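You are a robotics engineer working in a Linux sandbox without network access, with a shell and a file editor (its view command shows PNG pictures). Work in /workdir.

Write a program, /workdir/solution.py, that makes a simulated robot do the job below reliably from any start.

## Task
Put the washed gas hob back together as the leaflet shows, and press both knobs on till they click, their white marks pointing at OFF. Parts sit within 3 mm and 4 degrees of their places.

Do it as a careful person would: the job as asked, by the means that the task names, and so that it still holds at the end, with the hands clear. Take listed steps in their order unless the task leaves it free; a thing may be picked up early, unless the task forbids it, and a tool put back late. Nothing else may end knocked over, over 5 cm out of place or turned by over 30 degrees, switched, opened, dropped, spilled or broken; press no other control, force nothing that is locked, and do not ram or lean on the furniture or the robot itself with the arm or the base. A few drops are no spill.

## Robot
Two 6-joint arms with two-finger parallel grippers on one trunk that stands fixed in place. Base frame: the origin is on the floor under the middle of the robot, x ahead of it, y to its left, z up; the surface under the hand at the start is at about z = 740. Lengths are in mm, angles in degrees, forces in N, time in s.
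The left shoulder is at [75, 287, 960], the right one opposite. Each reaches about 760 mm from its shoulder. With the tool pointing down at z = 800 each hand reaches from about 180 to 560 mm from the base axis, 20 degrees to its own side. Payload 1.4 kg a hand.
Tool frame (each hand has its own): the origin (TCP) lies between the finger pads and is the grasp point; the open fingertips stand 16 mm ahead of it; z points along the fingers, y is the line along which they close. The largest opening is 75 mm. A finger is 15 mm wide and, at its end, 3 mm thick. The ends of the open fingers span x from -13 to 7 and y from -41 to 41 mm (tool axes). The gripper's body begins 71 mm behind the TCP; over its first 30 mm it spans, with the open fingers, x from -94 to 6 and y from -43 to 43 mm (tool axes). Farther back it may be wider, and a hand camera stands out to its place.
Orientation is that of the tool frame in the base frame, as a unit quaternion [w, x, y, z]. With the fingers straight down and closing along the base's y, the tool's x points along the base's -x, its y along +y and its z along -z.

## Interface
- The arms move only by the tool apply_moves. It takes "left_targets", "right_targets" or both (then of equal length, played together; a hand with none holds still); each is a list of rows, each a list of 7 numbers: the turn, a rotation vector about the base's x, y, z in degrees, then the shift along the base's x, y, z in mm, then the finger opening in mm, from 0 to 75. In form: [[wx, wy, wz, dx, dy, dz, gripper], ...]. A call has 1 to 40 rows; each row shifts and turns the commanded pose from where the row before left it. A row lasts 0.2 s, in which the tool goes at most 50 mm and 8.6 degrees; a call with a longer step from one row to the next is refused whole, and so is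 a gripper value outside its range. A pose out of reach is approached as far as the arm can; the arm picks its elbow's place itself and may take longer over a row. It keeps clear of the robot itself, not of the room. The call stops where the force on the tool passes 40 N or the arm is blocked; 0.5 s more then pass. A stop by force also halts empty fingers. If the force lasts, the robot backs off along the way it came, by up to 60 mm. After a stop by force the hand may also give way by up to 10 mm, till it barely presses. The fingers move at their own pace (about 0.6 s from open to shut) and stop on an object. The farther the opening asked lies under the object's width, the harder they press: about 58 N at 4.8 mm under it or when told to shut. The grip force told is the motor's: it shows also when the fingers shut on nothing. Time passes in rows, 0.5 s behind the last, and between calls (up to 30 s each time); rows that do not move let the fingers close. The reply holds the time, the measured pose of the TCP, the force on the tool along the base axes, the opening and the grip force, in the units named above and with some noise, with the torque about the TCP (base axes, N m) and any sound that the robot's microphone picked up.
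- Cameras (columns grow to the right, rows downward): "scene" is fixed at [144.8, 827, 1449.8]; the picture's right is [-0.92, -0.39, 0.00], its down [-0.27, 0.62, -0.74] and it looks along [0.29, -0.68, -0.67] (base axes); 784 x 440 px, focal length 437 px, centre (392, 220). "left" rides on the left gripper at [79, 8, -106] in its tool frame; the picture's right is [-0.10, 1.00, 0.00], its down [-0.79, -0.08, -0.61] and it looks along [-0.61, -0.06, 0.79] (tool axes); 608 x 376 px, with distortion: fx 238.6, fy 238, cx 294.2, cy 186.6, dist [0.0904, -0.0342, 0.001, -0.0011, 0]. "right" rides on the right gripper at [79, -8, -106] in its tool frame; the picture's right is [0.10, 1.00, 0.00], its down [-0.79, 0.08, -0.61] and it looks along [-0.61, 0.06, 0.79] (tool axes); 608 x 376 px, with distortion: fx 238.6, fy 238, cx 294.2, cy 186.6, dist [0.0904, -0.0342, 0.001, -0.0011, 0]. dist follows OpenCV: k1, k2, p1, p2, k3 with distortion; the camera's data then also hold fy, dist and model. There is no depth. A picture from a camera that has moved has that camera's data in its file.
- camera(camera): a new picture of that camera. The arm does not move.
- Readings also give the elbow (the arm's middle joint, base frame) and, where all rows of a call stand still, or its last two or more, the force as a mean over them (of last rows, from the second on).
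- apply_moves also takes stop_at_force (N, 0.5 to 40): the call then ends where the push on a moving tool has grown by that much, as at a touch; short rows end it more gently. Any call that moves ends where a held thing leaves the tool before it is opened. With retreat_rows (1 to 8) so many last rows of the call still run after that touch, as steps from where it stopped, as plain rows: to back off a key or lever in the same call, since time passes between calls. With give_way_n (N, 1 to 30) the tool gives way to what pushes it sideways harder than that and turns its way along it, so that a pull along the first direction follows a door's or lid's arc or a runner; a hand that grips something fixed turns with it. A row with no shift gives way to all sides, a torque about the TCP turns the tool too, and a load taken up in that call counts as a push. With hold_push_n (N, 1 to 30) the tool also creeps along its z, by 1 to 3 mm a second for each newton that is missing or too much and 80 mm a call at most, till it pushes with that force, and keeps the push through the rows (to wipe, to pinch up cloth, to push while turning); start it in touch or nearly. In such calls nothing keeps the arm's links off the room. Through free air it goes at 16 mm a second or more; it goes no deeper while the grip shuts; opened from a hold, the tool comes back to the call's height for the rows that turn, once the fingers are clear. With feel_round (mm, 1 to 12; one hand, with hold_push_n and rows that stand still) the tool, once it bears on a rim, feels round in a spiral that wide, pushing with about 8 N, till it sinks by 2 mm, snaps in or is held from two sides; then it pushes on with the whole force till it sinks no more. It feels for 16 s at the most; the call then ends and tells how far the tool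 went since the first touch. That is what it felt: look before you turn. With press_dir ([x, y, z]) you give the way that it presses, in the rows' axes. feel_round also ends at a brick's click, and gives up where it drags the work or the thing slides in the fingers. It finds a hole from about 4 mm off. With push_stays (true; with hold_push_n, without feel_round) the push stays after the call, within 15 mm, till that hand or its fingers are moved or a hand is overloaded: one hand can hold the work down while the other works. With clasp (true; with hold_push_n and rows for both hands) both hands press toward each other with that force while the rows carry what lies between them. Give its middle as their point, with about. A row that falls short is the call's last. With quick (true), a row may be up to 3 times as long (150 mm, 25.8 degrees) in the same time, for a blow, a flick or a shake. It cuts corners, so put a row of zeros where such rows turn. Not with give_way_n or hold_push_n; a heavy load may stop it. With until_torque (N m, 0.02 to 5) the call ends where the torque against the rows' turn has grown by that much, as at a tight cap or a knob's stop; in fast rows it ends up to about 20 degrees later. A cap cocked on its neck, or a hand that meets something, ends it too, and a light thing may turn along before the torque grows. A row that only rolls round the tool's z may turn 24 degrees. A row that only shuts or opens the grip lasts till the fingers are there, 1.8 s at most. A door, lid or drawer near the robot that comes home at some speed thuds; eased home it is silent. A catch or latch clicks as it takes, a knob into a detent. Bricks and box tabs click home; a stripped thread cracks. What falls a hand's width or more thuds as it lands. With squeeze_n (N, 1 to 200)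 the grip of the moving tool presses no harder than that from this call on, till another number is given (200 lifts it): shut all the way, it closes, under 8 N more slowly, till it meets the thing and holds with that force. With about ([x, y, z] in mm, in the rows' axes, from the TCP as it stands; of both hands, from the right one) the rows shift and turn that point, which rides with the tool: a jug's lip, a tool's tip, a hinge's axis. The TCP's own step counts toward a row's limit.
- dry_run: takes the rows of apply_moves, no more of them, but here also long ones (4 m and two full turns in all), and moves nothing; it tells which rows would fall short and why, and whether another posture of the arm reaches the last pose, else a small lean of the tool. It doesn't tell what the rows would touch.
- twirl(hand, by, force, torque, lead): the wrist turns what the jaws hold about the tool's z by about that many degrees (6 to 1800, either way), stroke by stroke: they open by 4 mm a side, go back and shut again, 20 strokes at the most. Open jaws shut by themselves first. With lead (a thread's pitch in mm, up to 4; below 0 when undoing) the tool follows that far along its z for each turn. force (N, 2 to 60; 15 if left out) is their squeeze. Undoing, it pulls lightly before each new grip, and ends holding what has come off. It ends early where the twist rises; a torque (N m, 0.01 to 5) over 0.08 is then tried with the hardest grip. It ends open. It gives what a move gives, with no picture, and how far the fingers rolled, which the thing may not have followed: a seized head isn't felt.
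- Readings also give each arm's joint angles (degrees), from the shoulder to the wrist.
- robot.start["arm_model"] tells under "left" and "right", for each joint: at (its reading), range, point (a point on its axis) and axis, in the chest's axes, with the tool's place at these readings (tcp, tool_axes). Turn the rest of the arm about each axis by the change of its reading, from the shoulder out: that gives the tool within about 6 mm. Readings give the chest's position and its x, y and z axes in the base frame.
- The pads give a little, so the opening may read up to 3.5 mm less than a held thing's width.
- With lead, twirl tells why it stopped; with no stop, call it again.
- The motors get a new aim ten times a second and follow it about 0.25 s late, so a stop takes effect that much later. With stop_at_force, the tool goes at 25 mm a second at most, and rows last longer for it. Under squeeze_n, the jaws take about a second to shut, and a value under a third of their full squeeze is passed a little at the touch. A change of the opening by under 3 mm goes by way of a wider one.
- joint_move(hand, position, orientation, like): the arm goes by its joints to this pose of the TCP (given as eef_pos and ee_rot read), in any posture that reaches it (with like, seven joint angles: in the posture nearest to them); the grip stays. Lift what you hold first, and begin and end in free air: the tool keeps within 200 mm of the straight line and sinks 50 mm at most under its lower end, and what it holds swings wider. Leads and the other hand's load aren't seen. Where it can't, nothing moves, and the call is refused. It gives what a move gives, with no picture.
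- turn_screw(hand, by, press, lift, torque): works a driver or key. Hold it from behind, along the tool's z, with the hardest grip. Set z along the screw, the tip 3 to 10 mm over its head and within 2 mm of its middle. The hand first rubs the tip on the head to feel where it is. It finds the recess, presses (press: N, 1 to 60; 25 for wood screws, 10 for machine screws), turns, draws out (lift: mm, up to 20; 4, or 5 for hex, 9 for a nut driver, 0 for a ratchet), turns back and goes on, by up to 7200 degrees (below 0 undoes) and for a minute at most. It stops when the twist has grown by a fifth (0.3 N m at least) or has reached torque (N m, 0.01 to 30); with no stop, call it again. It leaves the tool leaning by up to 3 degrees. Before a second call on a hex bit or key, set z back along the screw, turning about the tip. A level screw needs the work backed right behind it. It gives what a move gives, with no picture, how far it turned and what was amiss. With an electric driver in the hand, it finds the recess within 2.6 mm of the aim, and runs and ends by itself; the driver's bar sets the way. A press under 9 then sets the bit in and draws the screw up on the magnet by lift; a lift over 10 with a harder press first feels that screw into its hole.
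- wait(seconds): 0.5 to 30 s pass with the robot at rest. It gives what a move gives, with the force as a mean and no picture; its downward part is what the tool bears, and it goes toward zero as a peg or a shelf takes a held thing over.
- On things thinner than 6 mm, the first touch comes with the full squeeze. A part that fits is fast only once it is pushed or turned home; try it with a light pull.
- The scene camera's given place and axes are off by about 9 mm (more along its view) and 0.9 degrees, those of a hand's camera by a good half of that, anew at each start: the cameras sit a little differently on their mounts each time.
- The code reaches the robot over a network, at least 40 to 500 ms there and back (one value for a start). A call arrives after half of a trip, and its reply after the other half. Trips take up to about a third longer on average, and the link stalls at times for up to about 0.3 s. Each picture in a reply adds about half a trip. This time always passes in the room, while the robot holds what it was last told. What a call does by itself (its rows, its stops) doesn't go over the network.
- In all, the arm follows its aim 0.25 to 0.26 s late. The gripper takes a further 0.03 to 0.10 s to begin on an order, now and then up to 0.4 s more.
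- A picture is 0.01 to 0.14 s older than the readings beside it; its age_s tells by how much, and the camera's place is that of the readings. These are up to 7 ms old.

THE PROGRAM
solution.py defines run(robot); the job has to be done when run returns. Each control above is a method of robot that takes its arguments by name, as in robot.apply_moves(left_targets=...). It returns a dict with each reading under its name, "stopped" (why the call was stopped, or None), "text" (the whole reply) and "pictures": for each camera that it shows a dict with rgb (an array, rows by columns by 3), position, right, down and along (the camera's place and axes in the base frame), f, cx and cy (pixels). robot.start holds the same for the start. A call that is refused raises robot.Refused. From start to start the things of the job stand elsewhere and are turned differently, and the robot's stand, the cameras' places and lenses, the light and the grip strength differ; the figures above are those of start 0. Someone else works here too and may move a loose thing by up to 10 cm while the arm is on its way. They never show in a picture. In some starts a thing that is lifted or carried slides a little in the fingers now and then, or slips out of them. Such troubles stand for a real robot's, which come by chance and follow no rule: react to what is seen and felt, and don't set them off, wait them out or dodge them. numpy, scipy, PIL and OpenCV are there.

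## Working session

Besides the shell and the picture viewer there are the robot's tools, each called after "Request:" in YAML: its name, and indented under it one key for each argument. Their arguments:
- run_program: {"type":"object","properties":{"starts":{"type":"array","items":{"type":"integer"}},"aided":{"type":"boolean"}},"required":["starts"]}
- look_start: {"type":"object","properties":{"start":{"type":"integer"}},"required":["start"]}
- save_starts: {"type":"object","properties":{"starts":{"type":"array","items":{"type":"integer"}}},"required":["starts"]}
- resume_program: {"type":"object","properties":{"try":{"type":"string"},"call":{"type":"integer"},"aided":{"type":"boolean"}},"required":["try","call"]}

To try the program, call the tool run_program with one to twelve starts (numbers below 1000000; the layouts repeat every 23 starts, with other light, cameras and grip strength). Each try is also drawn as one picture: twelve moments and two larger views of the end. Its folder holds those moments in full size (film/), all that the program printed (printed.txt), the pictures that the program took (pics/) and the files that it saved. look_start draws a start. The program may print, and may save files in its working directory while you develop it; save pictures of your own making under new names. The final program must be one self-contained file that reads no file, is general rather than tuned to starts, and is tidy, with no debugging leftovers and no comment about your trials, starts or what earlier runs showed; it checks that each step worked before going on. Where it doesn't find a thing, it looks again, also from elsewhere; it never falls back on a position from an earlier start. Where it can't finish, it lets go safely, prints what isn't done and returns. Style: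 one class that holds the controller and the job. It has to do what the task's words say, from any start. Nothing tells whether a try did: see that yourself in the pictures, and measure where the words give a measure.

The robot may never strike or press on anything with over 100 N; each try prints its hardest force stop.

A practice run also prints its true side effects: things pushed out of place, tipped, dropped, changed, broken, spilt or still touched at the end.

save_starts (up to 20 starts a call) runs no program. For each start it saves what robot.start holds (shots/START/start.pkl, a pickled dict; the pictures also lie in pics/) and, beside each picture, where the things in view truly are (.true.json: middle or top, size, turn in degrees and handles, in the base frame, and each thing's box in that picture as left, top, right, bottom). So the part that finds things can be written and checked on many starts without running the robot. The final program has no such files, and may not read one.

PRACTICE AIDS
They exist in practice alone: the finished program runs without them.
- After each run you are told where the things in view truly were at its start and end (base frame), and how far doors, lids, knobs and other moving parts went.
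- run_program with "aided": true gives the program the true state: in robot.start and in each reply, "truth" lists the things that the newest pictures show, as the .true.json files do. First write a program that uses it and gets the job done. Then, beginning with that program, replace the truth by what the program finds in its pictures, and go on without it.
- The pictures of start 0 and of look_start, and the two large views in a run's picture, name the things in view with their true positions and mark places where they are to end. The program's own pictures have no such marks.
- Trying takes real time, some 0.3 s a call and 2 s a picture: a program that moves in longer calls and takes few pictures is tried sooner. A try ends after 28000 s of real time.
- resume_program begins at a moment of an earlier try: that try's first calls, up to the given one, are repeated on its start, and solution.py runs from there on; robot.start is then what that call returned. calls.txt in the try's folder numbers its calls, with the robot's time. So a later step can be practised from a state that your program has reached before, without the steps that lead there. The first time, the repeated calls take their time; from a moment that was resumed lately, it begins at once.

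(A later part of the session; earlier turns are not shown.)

```bash
cd /workdir && cat dev/job.py | sed -n 560,1070p
```

```text
        """Takes stock of the loose parts anew, from viewpoints that are swung and shifted by so much."""
        views = [self.view_of(apply(self.front, ((x + outward) * side, y + away, z)), swing * side)
                 for side in (1, -1) for x, y, z, *_ in SURVEY[2:]]
        loose = [part for part in self.parts if part.seat is None and part.flat]
        self.parts = [part for part in self.parts if part.seat is not None or not part.flat]
        self.collect(views, KINDS, LEVELS, loose)

    def search(self, kind):
        """Looks for a missing part round its last place, and then everywhere."""
        if self.lost_at is not None:
            self.search_near(kind, self.lost_at)
        for viewpoints in ((20, 60, -50), (-20, -40, 50), (0, 70, 20)):
            if self.missing(kind):
                self.search_all_over(*viewpoints)
                if len(kind.seats) == 1 and not self.missing(kind):     # only a close look tells which side is up
                    self.forget(next(part for part in self.parts if part.kind is kind))
                    self.search_near(kind, self.lost_at)
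        if self.missing(kind):
            raise LookupError(f"a {kind.name} is not to be found")

    def forget(self, part):
        """Drops a part that has gone from the list, so that it is searched for."""
        self.parts = [other for other in self.parts if other is not part]
        self.lost_at = part.place[:3, 3]

    def track(self, view, part, span=10):
        """Measures a lying part anew, and tells whether it could, since the robot itself may be in the way."""
        if view is None or share_in_sight(view, part.kind.model, inv(view.camera) @ part.place, view.robot[-1:]) < .5:
            return False
        others, place = self.scenery(view, but=part), inv(view.camera) @ part.place
        prior = LYING_FLAT if part.flat or part.place[2, 2] < -.99 else LYING_ANYHOW
        found = self.examine(view, part.kind, place, others, prior, known=True)
        if found.quality < .6:
            again = self.sight(view, slopes(view, view.robot, part.kind.brass), part.kind, place, span, others)
            found = clearest([found, again])
            if part.flat and part.kind.brass:
                found.quality *= self.overturned(view, part.kind, place, others) < max(found.quality + .2, .6)
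        if found.quality < .35:
            self.forget(part)
            raise RuntimeError(f"the {part.kind.name} is not where it was")
        part.place = view.camera @ found.place
        return True

    def overturned(self, view, kind, place, others):
        """How well the picture shows a part lying upside down about this pose in the camera."""
        place = place @ pose((0, 0, kind.height), UPSIDE_DOWN)
        return clearest(self.examine(view, kind, place @ pose((x, y, 0)), others, reaches=(8, 5, 3, 2, 2), known=True)
                        for x in (-6, 0, 6) for y in (-6, 0, 6)).quality

    def track_load(self, view):
        """Measures how the held part sits in the fingers; it may have slid between the pads or turned about them."""
        arm, kind = view.arm, view.arm.load.kind
        others, place = self.scenery(view, but=arm.load), view.tool @ arm.first_grip

        def moved(x):
            return nudged(pose(PAD), x) @ inv(pose(PAD)) @ arm.first_grip

        rates = jacobian(moved, np.zeros(6))
        steady, loose = (np.linalg.inv(rates @ np.linalg.inv(give) @ rates.T)
                         for give in (spread(.6, 1.2), spread((3, .7, 4), (3, 8, 3))))
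        found = self.examine(view, kind, place, others, steady, start=view.tool @ arm.grip, known=True)
        if found.quality < .85 * arm.best_quality:
            starts = [view.tool @ moved(np.array([x, 0, z, 0, np.radians(turn), 0]))
                      for x, z, turn in ((0, 0, 0), (0, 5, 0), (4, 3, 0), (-4, 3, 0), (0, 0, 10), (0, 0, -10))]
            slid = clearest(self.examine(view, kind, place, others, loose, (9, 6, 4, 3, 2, 2), start, known=True)
                            for start in starts)
            # A gleaming part looks nearer than it is, so a slide upward needs better proof.
            risen = view.camera[2, :3] @ (apply(slid.place @ inv(arm.first_grip), PAD) - apply(view.tool, PAD))
            if slid.quality > max(found.quality + np.interp(risen, [.5, 3], [.12, .4]), .5):
                found, arm.first_grip = slid, inv(view.tool) @ slid.place
        if found.quality > .4:
            arm.grip, arm.best_quality = inv(view.tool) @ found.place, max(found.quality, .95 * arm.best_quality)

    # ------------------------------------------------------------ planning

    def grasp_costs(self, part, stand, any_bearing=False):
        """The strain of each grasp of the part standing at this pose, by arm, grip, tilt and bearing."""
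        kind = part.kind
        costs = np.full((2, len(kind.grips), len(TILTS), len(BEARINGS)), np.inf)
        for a, arm in enumerate(self.arms):
            outward = np.degrees(np.arctan2(*(stand[:3, 3] - arm.shoulder)[1::-1]))
            usable = np.abs(wrap(yaw_of(stand) + BEARINGS - outward)) < 110
            if kind.period == 90 and not any_bearing:
                usable &= BEARINGS % 90 == 0
            for g, grip in enumerate(kind.grips):
                tools = [grasp_pose(kind, stand, bearing, tilt, grip) for tilt in TILTS for bearing in BEARINGS[usable]]
                strains = self.strain(arm, tools, stand[:3, 3], kind.opening, part)
                costs[a, g][:, usable] = strains.reshape(len(TILTS), -1)
        return costs + ((TILTS[:, None] - 12) / 35) ** 2

    def pick_costs(self, part, stand):
        """The same for the place where the part is; grasps like those already tried there cost more."""
        costs = self.grasp_costs(part, stand)
        for a, azimuth, tilt in self.tried:
            costs[a] += 4 * np.exp(-(wrap(yaw_of(stand) + BEARINGS - azimuth) / 20) ** 2
                                   - ((TILTS[:, None] - tilt) / 15) ** 2)
        return costs

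    def free_spots(self, part):
        """Level places where the part can be laid down for a while."""
        spots = [place for radius, place in self.spots if radius > part.kind.radius - 15]
        spots += [self.hob @ pose((0, SPINDLES[0][1], 0))] * int(part.kind.radius < 35)
        spots = [spot for spot in spots if self.is_free(part.kind, spot, but=part, share=1.2)]
        return [pose(spot[:3, 3]) for spot in spots + [part.place] * int(part.flat)]

    def choose(self, part, stand, options):
        """The best of these options, each a site and its costs by arm, grip, tilt, bearing and the way to the site."""
        costs, site = min(options, key=lambda option: option[0].min(), default=(np.array(np.inf), None))
        if np.isinf(costs.min()):
            self.forget(part)
            raise RuntimeError(f"no grasp brings the {part.kind.name} to its place")
        a, g, t, b, *way = np.unravel_index(costs.argmin(), costs.shape)
        self.tried.append((a, yaw_of(stand) + BEARINGS[b], TILTS[t]))
        return SimpleNamespace(arm=self.arms[a], stand=stand, site=site, way=way, cost=costs.min(),
                               tool=grasp_pose(part.kind, stand, BEARINGS[b], TILTS[t], part.kind.grips[g]))

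    def plan(self, part, seat):
        """Chooses the grasp and the part's next pose: its seat, or a spot from which it can be gripped better."""
        kind, count, part.place = part.kind, len(BEARINGS), levelled(part.kind, part.place)
        turned = (np.arange(count)[:, None] + np.arange(count)) % count

        def carries(start, end):
            return start[..., None] + end[..., turned]      # by arm, grip, tilt, bearing and turn

        still_to_turn = np.where(BEARINGS % (kind.period or 10) == 0, 0, np.inf)
        here, there = self.pick_costs(part, part.place), self.grasp_costs(part, seat)
        there += np.maximum(-5 - TILTS[:, None], 0) / 7       # leaning back, the camera judges heights badly
        options = [(carries(here, there) + still_to_turn, seat)]
        if options[0][0].min() > RELAY_COST + 2:
            for spot in self.free_spots(part):
                between = self.grasp_costs(part, spot, any_bearing=True)
                onward = (carries(between, there).min((0, 1, 2, 3)) + still_to_turn[turned]).min(1)
                options.append((carries(here, between) + onward + RELAY_COST, spot))
        plan = self.choose(part, part.place, options)
        plan.target = plan.site @ pose(yaw=BEARINGS[plan.way[0]])
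        return plan

    def plan_righting(self, part):
        """Chooses a grasp across an overturned part, and a tilt of the hand that turns it well toward upright.

        The part goes to the hob's front edge; if need be still upside down, since it can be gripped better there.
        """
        kind, middle = part.kind, apply(part.place, part.kind.pivot)
        stand = pose((*middle[:2], max(middle[2] - 7, underside(kind, part.place) + 1.5) - kind.tip))
        ahead, across, up = np.array([part.place[:3, 2] @ rot([0, 0, b]) for b in np.radians(BEARINGS)]).T
        leans = wrap((np.degrees(np.arctan2(ahead, up)) + TILTS[:, None])[..., None] - TILTS)
        here = self.pick_costs(part, stand) + np.where(np.abs(across) < .1, 0, np.inf)
        here = here[..., None] + np.interp(leans, *RIGHTING_COST)
        sites = [self.hob @ pose((x, 45 - HOB_HALF[1], 0), yaw=90) for x in (-152, 0, 152)]
        plan = self.choose(part, stand, [(here + self.grasp_costs(part, site)[:, :, None, None, :, 0], site)
                                         for site in sites if self.is_free(kind, site, but=part)])
        target = grasp_pose(kind, plan.site, 0, TILTS[plan.way[0]], kind.grips[0]) @ inv(plan.tool) @ part.place
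        plan.target = lifted(target, plan.site[2, 3] - underside(kind, target))
        return plan

    # ------------------------------------------------------------ handling

    @staticmethod
    def is_gripped(arm, part):
        return max(part.kind.width - 5, 1.5) < arm.width < part.kind.width + 3

    def pick(self, part, plan):
        arm, kind, planned, pads = plan.arm, part.kind, part.place, apply(plan.tool, PAD)

        def grasp(height=0.0):
            moved = part.place @ inv(planned)
            return pose(apply(moved, pads) + height * plan.stand[:3, 2], yaw=yaw_of(moved)) @ pose(-pads) @ plan.tool

        def follow(view, span):
            seen = self.track(view, part, span)
            change = inv(planned) @ part.place
            if np.linalg.norm(change[:3, 3]) > 20 or abs(yaw_of(change)) > 12:
                raise RuntimeError(f"the {kind.name} lies elsewhere than planned")
            return seen

        def hover():
            arm.opening = kind.opening
            self.travel(arm, grasp(over + 28))

        over = apply(inv(plan.stand) @ planned, kind.model.points)[:, 2].max() - kind.tip
        hover()
        if not follow(self.look(arm), 25):
            follow(self.look_at(arm, part.place[:3, 3], 260), 25)
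            hover()
        self.drive(arm, [self.reachable(arm, grasp(over + 10))], pace=8)
        self.drive(arm, [self.reachable(arm, grasp())], pace=8)
        ahead = np.zeros(3)     # a miss that keeps coming back is made up for
        for step in range(9):
            follow(self.look(arm), 10)
            miss = (self.tool(arm) - grasp())[:3, 3]
            if abs(miss[2]) > 1.3 + .3 * step or np.hypot(*miss[:2]) > 4:
                ahead = np.clip(ahead - .4 * miss * (step > 1), -8, 8)
                self.drive(arm, [self.reachable(arm, pose(ahead) @ grasp(height)) for height in (12, 0)], pace=8)
            elif np.hypot(*miss[:2]) > 2 + .3 * step:
                self.trim(arm, pose(PAD), -miss[:2])
            else:
                break
        else:
            raise RuntimeError(f"the {arm.name} hand does not come to rest at the {kind.name}")
        self.set_fingers(arm, 0)
        if not self.is_gripped(arm, part):
            self.forget(part)
            raise RuntimeError(f"the fingers closed to {arm.width} mm on the {kind.name}")
        arm.load, arm.grip = part, inv(self.tool(arm)) @ part.place
        arm.grip[1, 3] = (inv(grasp()) @ part.place)[1, 3]
        arm.first_grip, arm.best_quality = arm.grip, .9
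        if part.flat:
            self.spots.append((kind.radius, part.place))
        for height in [5] * (kind.weight > 3) + [25]:       # a heavy part's weight is taken up first
            self.rise(arm, height)
        self.track_load(self.look(arm))

    def holding(self, arm, target, height):
        """The joint angles that put the held part so high over its target."""
        return self.reachable(arm, lifted(target, height) @ inv(arm.grip))

    def height_over(self, arm, target):
        return (self.tool(arm) @ arm.grip - target)[2, 3]

    def line_up(self, arm, mouth):
        """Poises the held part a little over this pose, so that the shoulder alone will lower it there."""
        kind = arm.load.kind
        for step in range(8):
            self.track_load(self.look(arm))
            held, sinking = self.tool(arm) @ arm.grip, rates_of(arm, arm.grip)[:3, 1]
            height = self.height_over(arm, mouth)
            miss = (held - mouth)[:2, 3] - sinking[:2] * height / sinking[2]
            turn = wrap(yaw_of(mouth) - yaw_of(held)) if kind.period else None
            error = np.hypot(*miss) + abs(np.radians(turn or 0)) * kind.radius
            if error > 4 or not 3 < height < 13 or lean_of(held) > 3.5:
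                poised = self.holding(arm, mouth, 0) + SHOULDER * 8 / sinking[2]
                self.drive(arm, [self.holding(arm, mouth, 20)] * int(height < 16) + [poised], pace=8)
            elif error > .7 + .1 * step:
                self.trim(arm, arm.grip, -miss, turn)
            else:
                break

    def lower(self, arm, target, mouth=None):
        """Lowers the held part, by the shoulder alone till it is in its seat's mouth, then straight till it rests."""
        height, entered = self.height_over(arm, target), arm.q
        if mouth is not None:
            height, entered = mouth - 3, arm.q + SHOULDER * (mouth - 3 - height) / rates_of(arm, arm.grip)[2, 1]
        for _ in range(4):
            way = self.holding(arm, target, max(height - 12, -6)) - self.holding(arm, target, height)
            self.drive(arm, [entered, entered + way], pace=4, free=False)
            before, height, entered = height, self.height_over(arm, target), arm.q
            if height < 1 or before - height < 2:
                break

    def press_home(self, arm):
        """Presses the held knob straight down, harder and harder, until it clicks."""
        rest, give = arm.q + arm.bias, yielding(arm.q, arm.grip[:3, 3])
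        for force in range(7, 26, 3):
            if not self.clicked:
                self.send(arm, [rest + give * (force - less) for less in (2, 1, 0, 0, 0)])
        return self.clicked

    def lay_down(self, arm, spot):
        """Lays the held part on a flat spot."""
        self.travel(arm, lifted(spot, 25) @ inv(arm.grip))
        self.track_load(self.look(arm))
        self.drive(arm, [self.holding(arm, spot, 8)], pace=8)
        self.lower(arm, spot)
        self.track_load(self.look(arm))
        arm.load.flat = lean_of(spot) < 1
        self.release(arm)

    def tip_upright(self, plan):
        """Drags the held part's low side over the hob's edge, so that it turns between the lightly closed fingers."""
        arm, kind = plan.arm, plan.arm.load.kind
        low, high = .45 * kind.radius, .75 * kind.radius
        way = [(-90, 0, 60), (-90, 0, low), (-60, 0, low), (-45, 0, high), (0, 0, high), kind.pivot + [0, 0, 2]]
        tools = [pose(at - apply(plan.target, kind.pivot)) @ plan.target @ inv(arm.grip) for at in apply(plan.site, way)]
        self.travel(arm, tools[0])
        self.look(arm)
        self.drive(arm, [self.reachable(arm, tools[1])], pace=8)
        try:
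            self.set_fingers(arm, 0, squeeze_n=6)
            self.drive(arm, [self.reachable(arm, tool) for tool in tools[2:]], pace=4, free=False)
            self.release(arm)
        finally:
            self.set_fingers(arm, arm.opening, squeeze_n=200)

    def insert(self, arm, seat):
        """Puts the held part into its seat. Where it lands on the rim, the next try makes up for the miss."""
        kind = arm.load.kind
        mouth = lifted(seat, kind.engage)
        self.travel(arm, lifted(mouth, 25) @ inv(arm.grip))
        for _ in range(5):
            self.line_up(arm, mouth)
            self.lower(arm, seat, kind.engage)
            self.track_load(self.look(arm))
            miss = (self.tool(arm) @ arm.grip - seat)[:3, 3]
            if (miss[2] < 3 or self.clicked) and (kind.model is not KNOB or self.press_home(arm)):
                arm.load.flat = False
                return self.release(arm)
            mouth[:2, 3] -= miss[:2] * min(.6, 1 / np.hypot(*miss[:2]))
            self.drive(arm, [self.holding(arm, mouth, 20)], pace=8)
        raise RuntimeError(f"the {kind.name} does not go down into its place")

    def release(self, arm):
        part = arm.load
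        self.relax(arm, 3 * self.clicked)       # a knob that has clicked must not be tugged at
        part.place, arm.load = self.tool(arm) @ arm.grip, None
        self.set_fingers(arm, min(part.kind.width + 14, 75))
        self.rise(arm, part.kind.height - part.kind.tip + 25)

    def measure_in_seat(self, view, part, seat):
        """Measures a part at its seat. Gives the quality of the find, and whether it puts the part amiss.

        The seat holds a part sideways, so one that is amiss rides high on it, lies well off it or is turned.
        """
        kind, others, place = part.kind, self.scenery(view, but=part), inv(view.camera) @ seat
        snug = self.examine(view, kind, place, others, SNUG, (3, 2, 2), known=True)
        starts = [inv(view.camera) @ part.place] + [place @ pose(yaw=turn) for turn in (-10, 10) * (kind.period == 360)]
        loose = clearest(self.examine(view, kind, place, others, LYING_ANYHOW, (8, 5, 3, 2, 2), start, known=True)
                         for start in starts)
        found = loose if loose.quality > max(snug.quality + .12, .45) else snug
        miss = offset(place, found.place)
        amiss = miss[2] > 2.2 or np.linalg.norm(miss[:3]) > 6 or abs(np.degrees(miss[5])) > 3.3
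        part.place = view.camera @ (found if amiss else snug).place
        return found.quality, amiss

    def is_seated(self, arm, part, seat):
        """Whether the part that went down into its seat still looks right; in doubt, a second view decides."""
        quality, amiss = self.measure_in_seat(self.look(arm), part, seat)
        if amiss or quality < .45:
            view = self.look_at(arm, seat[:3, 3], 220)
            amiss = self.measure_in_seat(view, part, seat)[1] if view else amiss
        return not amiss

    def recover(self, arm):
        """After a mishap: lays down what the hand still holds, and takes the open hand up."""
        part = arm.load
        if part is not None and self.is_gripped(arm, part):
            spots = [part.place] + [place for radius, place in self.spots if radius >= part.kind.radius]
            try:
                self.rise(arm, 30)
                self.lay_down(arm, part.place if part.flat or lean_of(part.place) > OVERTURNED else spots[-1])
            finally:
                if arm.load is not None:
                    self.release(arm)
        elif not arm.parked:
            if part is not None:
                part.place, arm.load = self.tool(arm) @ arm.grip, None
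                self.forget(part)
            self.set_fingers(arm, max(arm.opening, min(arm.width + 14, 75)))
            self.rise(arm, 40)

    # ------------------------------------------------------------ a hob whose spindles are out of reach

    def draw_near(self):
        """Tells whether the spindles are in reach. If not, lays a part aside or, with all clear, pulls the hob."""
        spindles = [apply(self.home @ inv(self.front) @ self.hob, (*at, 0)) for at in SPINDLES]
        way = max(min(np.hypot(*(at - arm.shoulder)[:2]) for arm in self.arms) for at in spindles) - KNOB_REACH
        if way < 15:
            return True
        goal = self.home @ pose((0, -way - 15, 0))

        def in_the_way(place):
            x, y = apply(inv(goal), place[:3, 3])[:2]
            return abs(x) < HOB_HALF[0] + 60 and -y < HOB_HALF[1] + 120

        self.spots = [(radius, place) for radius, place in self.spots if not in_the_way(place)]
        for kind, index in STEPS[-4:]:
            part = self.part_for(kind, index)
            if in_the_way(part.place):
                self.lay_aside(part, self.hob @ kind.seats[index])
                return False
        return self.walk_hob(goal, -1)

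    def lay_aside(self, part, seat):
        """Takes a part to the free spot that is nearest to its seat; a wide spot has room for two."""
        spots = [pose(place[:3, 3] + shift * (radius > 50) * self.front[:3, 1], yaw=yaw_of(part.place))
                 for radius, place in self.spots for shift in (-35, 35)]
        spots = [spot for spot in spots if self.is_free(part.kind, spot, share=1.5)]
        if not spots:
            raise RuntimeError(f"there is no room to lay the {part.kind.name} aside")
        self.relay(part, self.plan(part, min(spots, key=lambda spot: np.linalg.norm((spot - seat)[:3, 3]))))

    def walk_hob(self, goal, sense):
        """Tells whether the hob has come to this pose. If not, pulls (sense -1) or pushes (1) the end that lags."""
        def lag(arm):
            return sense * (apply(inv(self.front) @ goal, (-HOB_END * arm.side, 0, 0)))[1]

        for arm in self.arms:
            if self.hob_moved:
                self.look_at(arm, self.hob[:3, 3], 300, 0, 20)
        if self.hob_moved:
            raise RuntimeError("the hob is not where it was moved to")
        arm = max(self.arms, key=lag)
        if lag(arm) < 18:
            return True
        if sense < 0:
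            socket = min(apply(self.hob, np.c_[SOCKETS, np.zeros(8)]), key=lambda at: np.linalg.norm(at - arm.shoulder))
            touch = grasp_pose(SimpleNamespace(tip=-1), pose(socket), yaw_of(self.front) + 90, 55, (2, 0, 0))
            off, arm.opening = np.array([0, 0, 15]), 36
        else:       # with the hand on its side, nothing but the fingertips meets the hob
            touch = self.front @ pose((-HOB_END * arm.side, -HOB_HALF[1] - 7, -27), facing(90, 55))
            touch = touch @ pose((0, 0, -FINGERTIP), yaw=90 * arm.side)
            off, arm.opening = -15 * self.front[:3, 1], 3
        self.travel(arm, pose(2 * off) @ touch)
        for share in (1, 0):
            self.look(arm)
            self.drive(arm, [self.reachable(arm, pose(share * off) @ touch)], pace=8)
        if sense < 0:
            self.set_fingers(arm, 0)
            if not 12 < arm.width < 21:
                raise RuntimeError(f"the fingers closed to {arm.width} mm on the hob's socket")
        self.shove(arm, sense, min(lag(arm), 75))
        self.set_fingers(arm, 36 if sense < 0 else 3)
        self.drive(arm, [self.reachable(arm, pose(2.5 * off) @ self.tool(arm))], pace=8)
        self.look_at(arm, self.hob[:3, 3], 300, 0, 20)
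        return False

    def shove(self, arm, sense, way):
        """Slides one end of the hob with the hand that touches it, leaning on harder until it yields."""
        start, heading, force, moved = self.tool(arm), sense * self.front[:3, 1], 4, np.zeros(3)
        pivot, effort = self.front @ pose((HOB_HALF[0] * arm.side, 0, 0)), heading + [0, 0, .5 if sense < 0 else -.05]
        self.hob_moved = True
        while moved @ heading < way - 3 and abs(moved[2]) < 17 and force < 21:      # pushing fingertips creep upward
            q = self.reachable(arm, pose(moved * [1, 1, 0] + 8 * heading) @ start)
            self.send(arm, np.linspace(inverse(0, arm.command), q + arm.bias + force * yielding(q, PAD, effort), 5))
            step = (self.tool(arm) - start)[:3, 3] - moved
            moved, force = moved + step, force + 2 * (step @ heading < 4)
            turn = np.degrees(step @ self.front[:3, 1] / (HOB_HALF[0] + HOB_END))
            self.move_hob(pivot @ pose(yaw=-arm.side * turn) @ inv(pivot))
        self.relax(arm)

    # ------------------------------------------------------------ the job

    def part_for(self, kind, index):
        """The loose part that is meant for this seat."""
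        if self.missing(kind):
            self.search(kind)
        side = kind.seats[index][0, 3]
        return max((part for part in self.parts if part.kind is kind and part.seat is None),
                   key=lambda part: (not part.flat, side * apply(inv(self.hob), part.place[:3, 3])[0]))

    def relay(self, part, plan):
        self.pick(part, plan)
        if plan.target[:3, 2] @ plan.site[:3, 0] < -.4:
            self.tip_upright(plan)
        else:
            self.lay_down(plan.arm, plan.target)
        self.tried = []
        if lean_of(plan.target) > 1:
            self.forget(part)       # how it has come to lie remains to be seen
        else:
            self.track(self.look(plan.arm), part)

    def advance(self, kind, index):
        """Carries a part one leg toward its seat, and tells whether it is then seated."""
        part, seat, self.clicked = self.part_for(kind, index), self.hob @ kind.seats[index], False
        miss = offset(seat, part.place)
        if not kind.period and np.linalg.norm(miss[:3]) < 3 and miss[2] < 1.5 and lean_of(part.place) < 1:
            part.place, part.seat = seat, index     # it has fallen into its place
            return True
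        overturned = lean_of(part.place) > OVERTURNED and kind.radius < 50
        plan = self.plan_righting(part) if overturned else self.plan(part, seat)
        if plan.site is seat:
            self.pick(part, plan)
            self.insert(plan.arm, plan.target)
            if self.is_seated(plan.arm, part, plan.target) and (kind.model is not KNOB or self.clicked):
                part.seat = index
        else:
            self.relay(part, plan)
        return part.seat is not None

    def persist(self, step, *arguments):
        """Repeats a step until it tells that it is done, clearing up after each mishap."""
        self.tried, troubled = [], False
        for _ in range(14):
            try:
                for arm in self.arms * troubled:
                    self.recover(arm)
                troubled = False
                if step(*arguments):
                    return True
            except (RuntimeError, self.robot.Refused) as trouble:
                print(f"Trying again: {trouble}")
                troubled = True
            except LookupError as trouble:
                print(f"Giving up: {trouble}")
                break
        return False

    def install(self, kind, index):
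        if kind.model is SUPPORT and index == 0:
            self.persist(self.draw_near)
        return self.persist(self.advance, kind, index)

    def run(self):
        steps = list(STEPS)
        try:
            self.survey()
            while steps and self.install(*steps[0]):
                steps.pop(0)
            for arm in self.arms:
                self.recover(arm)
            if not self.persist(self.walk_hob, self.home, 1):
                print("The hob could not be pushed back to its place.")
            for arm in self.arms:
                self.park(arm)
        except (RuntimeError, self.robot.Refused) as trouble:
            print(f"Giving up: {trouble}")
        print("Not in place: " + ", ".join(kind.name for kind, _ in steps) if steps else "The hob is put together.")


def run(robot):
    HobAssembly(robot).run()
```

```bash
cd /workdir && cat dev/models.py && cat /tmp/loc2.py && cat dev/survtest.py && cat dev/debug.py
```

```text
from geo import *
# ---------------------------------------------------------------- the hob and its parts

TABLE, PLATE_HEIGHT = 740.0, 51.0
HOB_HALF = np.array([190.0, 122.5])
UPSIDE_DOWN = np.diag([1.0, -1.0, -1.0])

# The hob's frame: the origin in the middle of its plate, x to the right and y to the back, as in the leaflet.
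BURNERS = [(-93.0, 36.0), (93.0, 36.0)]
SPINDLES = [(-93.0, -86.0), (93.0, -86.0)]
SOCKETS = np.array([(x + 66 * i, y + 66 * j) for x, y in BURNERS for i, j in ((1, 1), (-1, 1), (-1, -1), (1, -1))])
HOB = solid(box(PLATE, (-187, 187), (-120, 120), (-39, 0), pitch=9),
            *[lathe(METAL, [(24, 0), (24, 17.5), (22.5, 19), (bore + 1, 19), (bore, 18), (bore, 0)], at, (2, 3, 5))
              for at, bore in zip(BURNERS, (16.2, 11.55))],
            *[lathe(BLACK, [(9.3, 0), (9.3, 6.4), (5.1, 6.4), (5.1, 0)], at) for at in SOCKETS],
            *[lathe([METAL, METAL, BRASS, BRASS], [(12.4, 0), (11, 7), (3, 7), (3, 21.7), (0, 21.7)], at)
              for at in SPINDLES])

RING = solid(lathe([BLACK, BLACK, GLOSS, BLACK, GLOSS, BLACK],
                   [(25.1, 0), (51.7, 0), (56, 16), (52.8, 16), (48.9, 3), (25.1, 3), (25.1, 0)], faint=(6,)))
BEZEL = solid(lathe(METAL, [(13, 0), (20, 0), (19, 9), (13, 9), (13, 0)], faint=(0,)))
KNOB = solid(lathe(BLACK, [(0, 0), (16.85, 0), (15.7, 17.35), (0, 17.35)]),
             hull(BLACK, [(i * x, j * y, z) for i in (1, -1) for j in (1, -1) for x, y, z in (
                 (5.35, 13.7, 17.35), (4.15, 14.9, 17.35),
                 (5.35, 13.7, 28.6), (4.15, 14.9, 28.6), (4.15, 13.7, 29.8))], pitch=1.5),
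             box(WHITE, (-2.15, 2.15), (1.9, 13.65), (29.25, 30), pitch=1.2))
SUPPORT = solid(*[body for yaw in range(0, 360, 90) for body in (
    box(BLACK, (-69.6, 69.6), (62.3, 69.6), (25.4, 33.6), yaw, pitch=4),
    box(BLACK, (-3, 3), (34.6, 69.3), (35.3, 49.5), yaw),
    lathe(BLACK, [(0, 0), (2.5, 0), (3.9, 2), (3.9, 25.4)], apply(pose(yaw=yaw), (66, 66, 0))[:2], faint=(3,)))])


def crown(radius, spigot, bore):
    profile = [(bore, 0), (spigot, 0), (spigot, 8.2), (radius, 8.2), (radius, 19), (bore, 19), (bore, 0)]
    return solid(lathe(BRASS, profile, faint=(0, 2)))


def cap(radius, spigot):
    profile = [(0, 0), (spigot, 0), (spigot, 7.1), (radius, 7.1), (radius, 14.8), (.6 * radius, 15.8), (0, 16.5)]
    return solid(lathe(BLACK, profile, faint=(2, 5)))


def kind(name, model, weight, seats, level, engage, width, tip, grips=((0, 0, 0),), period=0):
    """One kind of part, with its weight in newtons.

    seats, level: where its underside belongs, in the hob's frame.
    engage: how far above that it first meets its seat.
    width, tip, grips: its width between the fingers, how high the fingertips stand over its underside,
        and the spots where it can be gripped (ahead and to the left of its middle, as the hand faces; the hand's roll).
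    period: the turn after which it looks the same; 0 for a round part.
    """
    return SimpleNamespace(name=name, model=model, weight=weight, seats=[pose((*at, level)) for at in seats],
                           engage=engage, width=width, tip=tip, grips=grips, period=period, brass="crown" in name,
                           height=model.points[:, 2].max(), radius=np.hypot(*model.points[:, :2].T).max(),
                           pivot=np.array([0, 0, tip + 5]), opening=min(width + (22 if width > 10 else 16), 75))


KINDS = [
    kind("drip ring", RING, 1.1, BURNERS, 0, 19, 3.5, 5.5, grips=((0, 51.4, -15), (0, -51.4, 15))),
    kind("large burner crown", crown(29, 15.2, 12.7), 1.5, BURNERS[:1], 11, 8, 58, 7),
    kind("small burner crown", crown(22, 10.5, 8.4), 1.0, BURNERS[1:], 11, 8, 44, 9.7),
    kind("large burner cap", cap(29.3, 12), 1.6, BURNERS[:1], 23, 7, 59, 7.8),
    kind("small burner cap", cap(22.3, 7.6), 1.0, BURNERS[1:], 23, 7, 45, 7.8),
    kind("pan support", SUPPORT, 4.4, BURNERS, 0, 6.5, 6, 32, grips=((-47, 0, 0),), period=90),
    kind("knob bezel", BEZEL, 0.3, SPINDLES, 0, 7, 40, 1.5),
    kind("hob knob", KNOB, 0.4, SPINDLES, 9, 13, 33, 6.5, period=360),
]
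STEPS = [(kind, index) for kind in KINDS for index in range(len(kind.seats))]


def underside(kind, place):
    """How high the lowest point of a part at this pose is."""
    return apply(place, kind.model.points)[:, 2].min()


def levelled(kind, place):
    """The pose made level, unless the part leans markedly."""
    return pose(place[:3, 3], yaw=yaw_of(place)) if np.radians(lean_of(place)) * kind.radius < 4 else place


def tumbles(kind, lean):
    """The ways in which a part may lie with its axis so many degrees off the vertical, as poses on the origin."""
    count = int(np.sin(np.radians(lean)) * (30 if kind.radius > 50 else 16)) + 1
    for way in np.linspace(0, 2 * np.pi, count, endpoint=False):
        tipped = pose(turn=rot(np.radians(lean) * np.array([np.cos(way), np.sin(way), 0])))
        for yaw in {0: [0], 90: range(-40, 50, 10), 360: range(0, 180, 45)}[kind.period]:
            place = tipped @ pose(-kind.model.centre, yaw=yaw)
            yield lifted(place, -underside(kind, place))


def near_misses(kind):
    """The ways in which a part may lie that has fallen onto its seat, as poses in the seat's frame."""
    ways = [pose((out, 0, height), rot([0, np.radians(lean), 0]))
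            for out, height, lean in ((12, kind.engage, 0), (24, kind.engage, 0), (40, 0, 30), (50, -5, -15))]
    ways += [way @ pose((0, 0, kind.height), UPSIDE_DOWN) for way in ways if kind.radius < 50]
    return [pose(yaw=turn) @ way @ pose(yaw=-turn) for way in ways for turn in range(0, 360, 30)]


def hob_guesses(view, others):
    """Poses of the hob in the camera that would explain eight dark spots as its sockets."""
    camera, spots = view.camera, dark_spots(view, others)
    rays = np.c_[spots, np.ones(len(spots))] @ camera[:3, :3].T
    flat = (rays[:, 0] + 1j * rays[:, 1]) * (camera[2, 3] - TABLE - PLATE_HEIGHT) / np.maximum(-rays[:, 2], .05)
    sockets, matches = SOCKETS @ [1, 1j], {}
    for i, j in np.argwhere(np.abs(np.abs(flat[:, None] - flat) - 135) < 35):
        for k in range(4):
            laid = flat[i] + (sockets - sockets[k]) * (flat[j] - flat[i]) / (sockets[(k + 1) % 4] - sockets[k])
            gaps = np.abs(laid[:, None] - flat)
            nearest = tuple(np.where(gaps.min(1) < 20, gaps.argmin(1), -1))
            matches[nearest] = max(np.maximum(1 - (gaps.min(1) / 25) ** 2, 0).sum(), matches.get(nearest, 0))
    guesses = []
    for nearest in map(np.array, sorted(matches, key=matches.get, reverse=True)[:4]):
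        if (nearest >= 0).sum() >= 4:
            points = np.c_[SOCKETS, np.full(8, 4.0)][nearest >= 0]
            _, turn, at = cv2.solvePnP(points, spots[nearest[nearest >= 0]], np.eye(3), None, flags=cv2.SOLVEPNP_SQPNP)
            guess = pose(at.ravel(), rot(turn.ravel()))
            guesses += [guess, guess @ pose((0, 2 * BURNERS[0][1], 0), yaw=180)]
    return guesses


def mark_fits(view, place):
    """Whether the picture allows a knob's white mark to be on that end of its bar where this pose has it."""
    p = apply(place, [[(x, end * y, 30) for x in (-1, 0, 1) for y in (5, 8, 11)] for end in (1, -1)])
    here, opposite = sample(view.grey, pixels(view, p[..., :2] / p[..., 2:])).mean(1)
    return here > opposite - 10 or inv(place)[2, 3] < 50


def spigot_contrast(view, kind, place):
    """How much darker the picture is where a cap's spigot would show its flank, if that side faced the camera."""
    eye = inv(place)[:3, 3]
    out, height = np.linspace([.15 * kind.radius, 11], [.6 * kind.radius, 4], 12).T
    ways = np.arctan2(eye[1], eye[0]) + np.radians(np.arange(-40, 41, 10))
    p = apply(place, [np.c_[out * np.cos(way), out * np.sin(way), 11 + height * np.sign(eye[2])] for way in ways])
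    profile = sample(view.grey, pixels(view, p[..., :2] / p[..., 2:])).mean(0) + 5
    return np.log(min(profile[:4].max(), profile[-4:].max()) / profile[3:-3].min())


def colour_fits(view, kind, place, others):
    """Whether the picture shows this kind's colour where the part would be."""
    if kind.model is SUPPORT:
        return True
    steps = np.linspace(-1.5, 1.5, 21) * kind.radius
    p = apply(place, kind.model.centre) + [(x, y, 0) for x in steps for y in steps]
    xy = p[:, :2] / np.maximum(p[:, 2:], 1)
    xy = xy[in_frame(view, pixels(view, xy))]
    own, other = cast_all([(kind.model, place)], xy)[0], cast_all(others, xy)[0]
    if (own < other).sum() < 5 or np.isinf(own).sum() < 5:
        return False
    rgb = sample(view.rgb, pixels(view, xy)[None])[0]
    red, green, blue = np.median(rgb[own < other], axis=0) / np.percentile(rgb[np.isinf(own)], 70, axis=0)
    if kind.model is BEZEL and green < .4 or kind.model is KNOB and green > .55:
        return False
    return kind.brass == (red - blue > .16 * (red + blue) + .03)
import sys; sys.path.insert(0,'/tmp')
from loc import *
def near(run,n,ki,at,show=3):
    j,vs=setup(run,[n,n+1,n+2]); k=KINDS[ki]; it=iter(vs); j.view_of=lambda *a:next(it); C=[]
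    m=j.measure
    def meas(*a): f=m(*a); C.append(f); return f
    ms=j.measure_seat
    def meas2(*a): f=ms(*a); C.append(f); return f
    j.measure_seat=meas2; j.measure=meas; j.collect=lambda *a:None; j.wall=-460; t=time.time(); j.search_near(k,np.array(at,float)); T=truth(vs,k,np.array(at,float))
    print(run,n,k.name,'%.0fs'%(time.time()-t),T and (T['centre'],T['tilt']),'MISSING' if j.missing(k) else ''); last=None; c=0
    for i in sorted(range(len(C)),key=lambda i:-C[i].quality):
        f=C[i]; p=np.array([*apply(f.place,(0,0,k.height/2)),lean_of(f.place)/3])
        if last is None or np.abs(p-last).max()>2.5:
            print('    #%d q %.2f'%(i,f.quality),p[:3].round(1),'lean %.0f'%(3*p[3])); c+=1; last=p
            if c==show: break
if __name__=='__main__':
    import re,glob
    cv2.setNumThreads(1)
    for a in sys.argv[1:]:
        run,ns=a.split(':'); run=glob.glob('/workdir/runs/'+run)[0].split('/')[-1]
        for l in open(f'/workdir/runs/{run}/log.txt'):
            m=re.search(r'NEAR (.*) views (\d+) (\d+) near \[(.*?)\]',l)
            if m and (ns=='' or m[2] in ns.split(',')) and int(m[3])-int(m[2])==2: near(run,int(m[2]),[k.name for k in KINDS].index(m[1]),[float(x) for x in m[4].split()])
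"""Offline: the survey's finds against the truth, for saved runs."""
import sys; sys.path.insert(0,'/workdir/dev')
from off import *
import re
cv2.setNumThreads(1)
for run in sys.argv[1:]:
    log=open(f'/workdir/runs/{run}/log.txt').read().split('found')[0]
    looks=re.findall(r'look (\d+) (\w+)',log)
    ns=[int(n) for side in ('left','right') for n,_ in [l for l in looks if l[1]==side][-3:]]
    vs=[view(run,n) for n in ns]
    s=HobAssembly.__new__(HobAssembly); s.parts=[]; s.wall=-460; s.hob=vs[-1].d['hob']; s.front=s.hob@pose(yaw=0 if s.hob[0,1]>0 else 180)
    T={}
    for n,_ in looks:
        for t in pickle.load(open(f'/workdir/runs/{run}/v/%03d.pkl'%int(n),'rb'))['truth'] or []: T[(t['name'],round(t['centre'][0]/15),round(t['centre'][1]/15))]=t
    H=[pose(t['centre'],yaw=t['yaw']) for t in T.values() if t['name']=='gas hob'][0]
    for v in vs: v.arm=SimpleNamespace(load=None)
    s.collect(vs,KINDS); bad=[]
    for p in s.parts:
        at=apply(H@inv(s.hob),p.place[:3,3]); d=min([np.hypot(*(at-t['centre'])[:2]) for t in T.values() if t['name']==p.kind.name]+[999])
        if d>10: bad.append((p.kind.name,round(d),round(p.quality,2)))
    print(run,'missing',[k.name for k in KINDS if s.missing(k)],'bad',bad,'minq %.2f'%min(p.quality for p in s.parts),flush=True)
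"""Development wrapper: logs, overlays, checkpoints."""
import sys,pickle,time,traceback,os,json
sys.path.insert(0,'/workdir/dev')
import job
from job import *
from util import draw
np.set_printoptions(precision=1,suppress=True,linewidth=200)
class Spy:
    def __init__(s,robot): s.r=robot; s.n=0; s.start=robot.start; s.Refused=robot.Refused; s.truth=None; s.t=0; s.last=None; s.log=None
    def __getattr__(s,k):
        f=getattr(s.r,k)
        def g(**a):
            r=f(**a); s.n+=1; s.truth=r.get('truth') or s.truth; s.t=r.get('t',s.t)
            if k=='camera': s.pic=r['pictures'][a['camera']]
            else:
                s.last=r
                ex=[l for l in r['text'].split('\n') if not l.startswith(('t:','left_','right_','chest','stops so far','left joints','right joints'))]
                if ex and s.log: s.log('  REPLY',ex)
            return r
        return g
def d6(a,b):
    d=offset(a,b); return '[%.1f %.1f %.1f | %.1f %.1f %.1f]'%(*d[:3],*np.degrees(d[3:]))
class Dbg(HobAssembly):
    KEEP=True
    def new_arm(s,*a): return None if s.resumed else super().new_arm(*a)
    def __init__(s,robot,resume=None):
        s.resumed=resume; s.target=None; s.stop=None; s.f=open('log.txt','w'); s.t0=time.time(); s.nv=0; s.rec=[]; os.makedirs('v',exist_ok=True); s.quiet=False
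        robot=Spy(robot); robot.log=s.log; super().__init__(robot)
        if resume: s.restore('/workdir/runs/%s/v/state%d.pkl'%resume,resume[1])
    def log(s,*a): print('%d %.0f'%(s.robot.n,s.robot.t),*a,file=s.f,flush=True)
    def look(s,arm):
        x0=arm.calibration.copy(); v=super().look(arm); s.nv+=1; v.n=s.nv; s.view=v
        h=getattr(v,'hob',None)
        inn=d6(true_tool(arm,v.q,x0),true_tool(arm,v.q,arm.calibration))
        s.log('look',v.n,arm.name,'hob',h and '%.2f %d'%(h.share,h.count),'innov',inn)
        if s.KEEP:
            cv2.imwrite('v/%03d.png'%v.n,np.asarray(s.robot.pic['rgb'])[...,::-1])
            pickle.dump(dict(lens={k:w for k,w in s.robot.pic.items() if k!='rgb'},camera=v.camera,tool=v.tool,width=arm.width,hob=s.hob,arm=arm.name,q=v.q,play=arm.play,truth=s.robot.truth,
                parts=[(KINDS.index(p.kind) if False else [k.name for k in KINDS].index(p.kind.name),v.camera@v.tool@arm.grip if p is arm.load else p.place,p is arm.load,p.seat) for p in s.parts]),open('v/%03d.pkl'%v.n,'wb'))
        return v
    def drive(s,arm,w,pace=24,free=True):
        a=s.tool(arm); q0=arm.q; b0=arm.bias; super().drive(arm,w,pace,free); s.rec.append(dict(n=s.robot.n,side=arm.side,q0=q0,w=w,bias=b0,aim=inverse(0,arm.command),q=arm.q,pace=pace,free=free,load=arm.load and arm.load.kind.name,at=arm.load and arm.grip[:3,3])); g=true_tool(arm,w[-1],arm.calibration)
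        if pace<18: s.log('  drive' if free else '  press',(g-a)[:3,3],'err',(s.tool(arm)-g)[:3,3],'bias',np.degrees(arm.bias),*(() if free else ('F',np.array(s.robot.last[arm.name+'_ft_force']))))
    def trim(s,arm,frame,shift,turn=None):
        s.log('  trim',shift,turn and round(turn,1)); super().trim(arm,frame,shift,turn)
    def cross(s,arm,goal):
        super().cross(arm,goal); s.log('  cross',arm.name,goal[:3,3],'err',(s.tool(arm)-goal)[:3,3])
    def set_fingers(s,arm,o,**k):
        a=s.tool(arm); super().set_fingers(arm,o,**k); s.log('  fingers',o,arm.width,'moved',(s.tool(arm)-a)[:3,3])
    def examine(s,view,kind,place,others,*a,**k):
        f=super().examine(view,kind,place,others,*a,**k)
        s.ex=getattr(s,'ex',[])[-8:]+[f]
        if not s.quiet: s.log('  examine',kind.name,'q %.2f share %.2f n %d'%(f.quality,f.share,f.count),d6(place,f.place))
        return f
    def collect(s,*a,**k):
        s.quiet=True; t=time.time(); n=len(s.parts); super().collect(*a,**k); s.quiet=False
        for p in s.parts[n:]: s.log('  found',p.kind.name,p.place[:3,3],'yaw %.0f q %.2f'%(yaw_of(p.place),p.quality))
        s.log('collect %.1fs'%(time.time()-t),'missing',[k.name for k in KINDS if s.missing(k)])
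    def choose(s,part,stand,*a):
        p=super().choose(part,stand,*a); _,az,tilt=s.tried[-1]
        s.log('PLAN',part.kind.name,p.arm.name,'lean %.0f'%lean_of(part.place),'tilt',tilt,'az %.0f'%wrap(az),'cost %.1f'%p.cost,'to',p.site[:3,3],p.way); return p
    def plan_righting(s,part):
        p=super().plan_righting(part); s.log('RIGHTING to lean %.0f'%lean_of(p.target)); return p
    def measure(s,*a):
        s.quiet=True; f=super().measure(*a); s.quiet=False; s.cands.append(f); return f
    def measure_seat(s,*a):
        s.quiet=True; f=super().measure_seat(*a); s.quiet=False; s.cands.append(f); return f
    def tip_upright(s,plan):
        s.log('TIP'); super().tip_upright(plan)
    def sightings(s,*a):
        q=s.quiet; s.quiet=True; r=list(super().sightings(*a)); s.quiet=q; return r
    def search_near(s,kind,near):
        s.cands=[]; t=time.time(); c=time.process_time(); n=s.nv; super().search_near(kind,near)
        T=[t for t in s.robot.truth or [] if t['name']==kind.name]; T=T and min(T,key=lambda t:np.hypot(*(np.array(t['centre'])-near)[:2]))
        s.log('NEAR',kind.name,'views',n+1,s.nv,'near',near,'truth',T and (T['centre'],T['tilt']),'cpu %.0f'%(time.process_time()-c),'missing' if s.missing(kind) else 'found')
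        last=None
        for f in sorted(s.cands,key=lambda f:-f.quality)[:12]:
            c=apply(f.place,(0,0,kind.height/2))
            if last is None or np.abs(last-[*c,lean_of(f.place)/3]).max()>2: s.log('   CAND q %.2f'%f.quality,c,'lean %.0f'%lean_of(f.place),'flat'*int(f.flat))
            last=np.array([*c,lean_of(f.place)/3])
    def track_load(s,view):
        arm=view.arm; g=arm.grip; g0=arm.first_grip; s.quiet=True; s.ex=[]; super().track_load(view); s.quiet=False
        s.log('  load q','%.2f'%s.ex[0].quality,'%.2f'%max([0]+[f.quality for f in s.ex[1:]]),'SLID' if g0 is not arm.first_grip else '',d6(g0,arm.grip),'' if s.target is None else 'off '+d6(s.target,s.tool(arm)@arm.grip))
    def insert(s,arm,target):
        s.target=target; s.log('PUT',arm.load.kind.name,True)
        if s.drops and [k.name for k in KINDS].index(arm.load.kind.name)>=s.first and (arm.load.kind.name,s.index) not in s.dropped: s.dropped.add((arm.load.kind.name,s.index)); s.armed=True
        super().insert(arm,target); s.target=None
    first=0; drops=None; armed=False; dropped=set(); rng=np.random.default_rng(1)
    def send(s,arm,aims):
        if s.armed and arm.load is not None:
            s.armed=False; share=s.rng.uniform(*s.drops); super().send(arm,aims[:max(int(share*len(aims)),2)])
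            s.log('DROP',arm.load.kind.name,'%.2f'%share,(s.tool(arm)@arm.grip)[:3,3]); s.set_fingers(arm,arm.width+8); s.set_fingers(arm,0)
            raise RuntimeError('dropped on purpose')
        super().send(arm,aims)
    def lay_down(s,arm,target):
        s.target=target; s.log('PUT',arm.load.kind.name,False); super().lay_down(arm,target); s.target=None
    def press_home(s,arm):
        r=super().press_home(arm); s.log('PRESSED',r,s.robot.last.get(arm.name+'_mean force')); return r
    def recover(s,arm):
        s.log('RECOVER',arm.name,arm.load and arm.load.kind.name,arm.width); super().recover(arm)
    fails=0
    def search(s,kind):
        s.save(); s.log('SEARCH',kind.name,s.lost_at)
        try: super().search(kind)
        except LookupError as e: s.log('TROUBLE',e); raise
    def advance(s,kind,index):
        s.legs+=1
        if s.legs>8: raise KeyboardInterrupt
        s.save()
        try: return super().advance(kind,index)
        except RuntimeError as e: s.log('TROUBLE',e); raise
    def draw_near(s):
        s.save(); s.log('DRAW_NEAR')
        try: return super().draw_near()
        except RuntimeError as e: s.log('TROUBLE',e); raise
    def walk_hob(s,*a):
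        s.save(); s.log('WALK',a[1],d6(s.front,a[0]))
        try: return super().walk_hob(*a)
        except RuntimeError as e: s.log('TROUBLE',e); raise
    def move_hob(s,c):
        super().move_hob(c); l=s.robot.last
        if s.home is not None: s.log('  hob',s.hob[:2,3],'%.1f'%yaw_of(s.hob),*[(np.array(l[a.name+'_ft_force']),a.width,np.degrees(inverse(0,a.command)-a.q),s.tool(a)[:3,3]) for a in s.arms if not a.parked])
    def pick(s,part,plan):
        s.target=None; super().pick(part,plan)
    def is_seated(s,arm,part,target):
        r=super().is_seated(arm,part,target); s.log('SEATED',part.kind.name,r,d6(target,part.place)); return r
    def install(s,kind,index):
        s.index=index; s.legs=0; s.save(); s.log('INSTALL',kind.name,index,'real %.0f cpu %.0f'%(time.time()-s.t0,time.process_time())); pickle.dump(s.rec,open('rec.pkl','wb'))
        if s.stop in ((kind.name,index),kind.name): raise KeyboardInterrupt
        return super().install(kind,index)
    def save(s):
        names=[k.name for k in KINDS]
        st=dict(arms=[{k:v for k,v in vars(a).items()} for a in s.arms],parts=[{**vars(p),'kind':names.index(p.kind.name)} for p in s.parts],hob=s.hob,front=s.front,spots=s.spots,wall=s.wall,home=s.home,lost_at=s.lost_at)
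        if all(a.load is None for a in s.arms): pickle.dump(st,open('v/state%d.pkl'%s.robot.n,'wb'))
    def restore(s,path,n):
        st=pickle.load(open(path,'rb')); s.robot.n=n
        s.arms=[SimpleNamespace(**{'finger_sightings':9,'astray':False,**a}) for a in st['arms']]; s.parts=[SimpleNamespace(**{'flat':p['seat'] is None,**p,'kind':KINDS[p['kind']]}) for p in st['parts']]
        s.hob,s.front,s.spots,s.wall=st['hob'],st['front'],st['spots'],st.get('wall',-460); s.lost_at=st.get('lost_at'); s.home=st.get('home',s.front); s.home=s.home@pose(yaw=0 if s.home[0,1]>0 else 180)
def verdict(truth,first):
    hob=[t for t in truth if t['name']=='gas hob'][0]; H=pose(hob['centre'],yaw=hob['yaw']); h0=[t for t in first if t['name']=='gas hob'][0]
    Z={'drip ring':798,'large burner crown':811,'small burner crown':811,'large burner cap':822,'small burner cap':822,'pan support':815,'knob bezel':794,'hob knob':814}
    bad=[]; worst=[0,0]; n=0
    for t in truth:
        k=[k for k in KINDS if k.name==t['name']]
        if not k: continue
        k=k[0]; n+=1; p=apply(inv(H),t['centre']); d=min(np.hypot(*(p-s[:3,3])[:2]) for s in k.seats); a=abs(wrap(t['yaw']-hob['yaw'],k.period)) if k.period else 0
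        worst=[max(worst[0],d),max(worst[1],a)]
        if d>3.4 or abs(t['centre'][2]-Z[k.name])>1 or a>4 or t['tilt']>3: bad.append((k.name,round(d,1),t['centre'][2]-Z[k.name],a,t['tilt']))
    return 'VERDICT %s n=%d worst %.1f mm %.0f deg hob moved %.0f mm %.0f deg'%(bad or 'OK',n,*worst,np.linalg.norm(np.subtract(hob['centre'],h0['centre'])),wrap(hob['yaw']-h0['yaw']))
def run(robot,stop=None,resume=None,drops=None,patch=None):
    cv2.setNumThreads(1); job.print=lambda *a:None
    d=Dbg(robot,resume); d.stop=stop; d.drops=drops; d.rng=np.random.default_rng(int(abs(robot.start['left_eef_pos'][0])*10))
    if resume:
        d.survey=lambda:None; del STEPS[:sum(p.seat is not None for p in d.parts)]
    if patch: patch(d)
    try: d.run()
    except KeyboardInterrupt: pass
    except Exception: d.log(traceback.format_exc()); print(traceback.format_exc()[-600:])
    try: d.log(verdict(robot.camera(camera='scene')['truth'],robot.start['truth']))
    except Exception as x: d.log('VERDICT none',repr(x))
    d.log('END real %.0fs cpu %.0f'%(time.time()-d.t0,time.process_time())); pickle.dump(d.rec,open('rec.pkl','wb'))
    for a in d.arms: d.log(a.name,np.degrees(a.calibration[:18]).round(2).tolist(),a.calibration[18:21],np.degrees(a.calibration[21:24]),a.calibration[24:27],a.calibration[36])
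```

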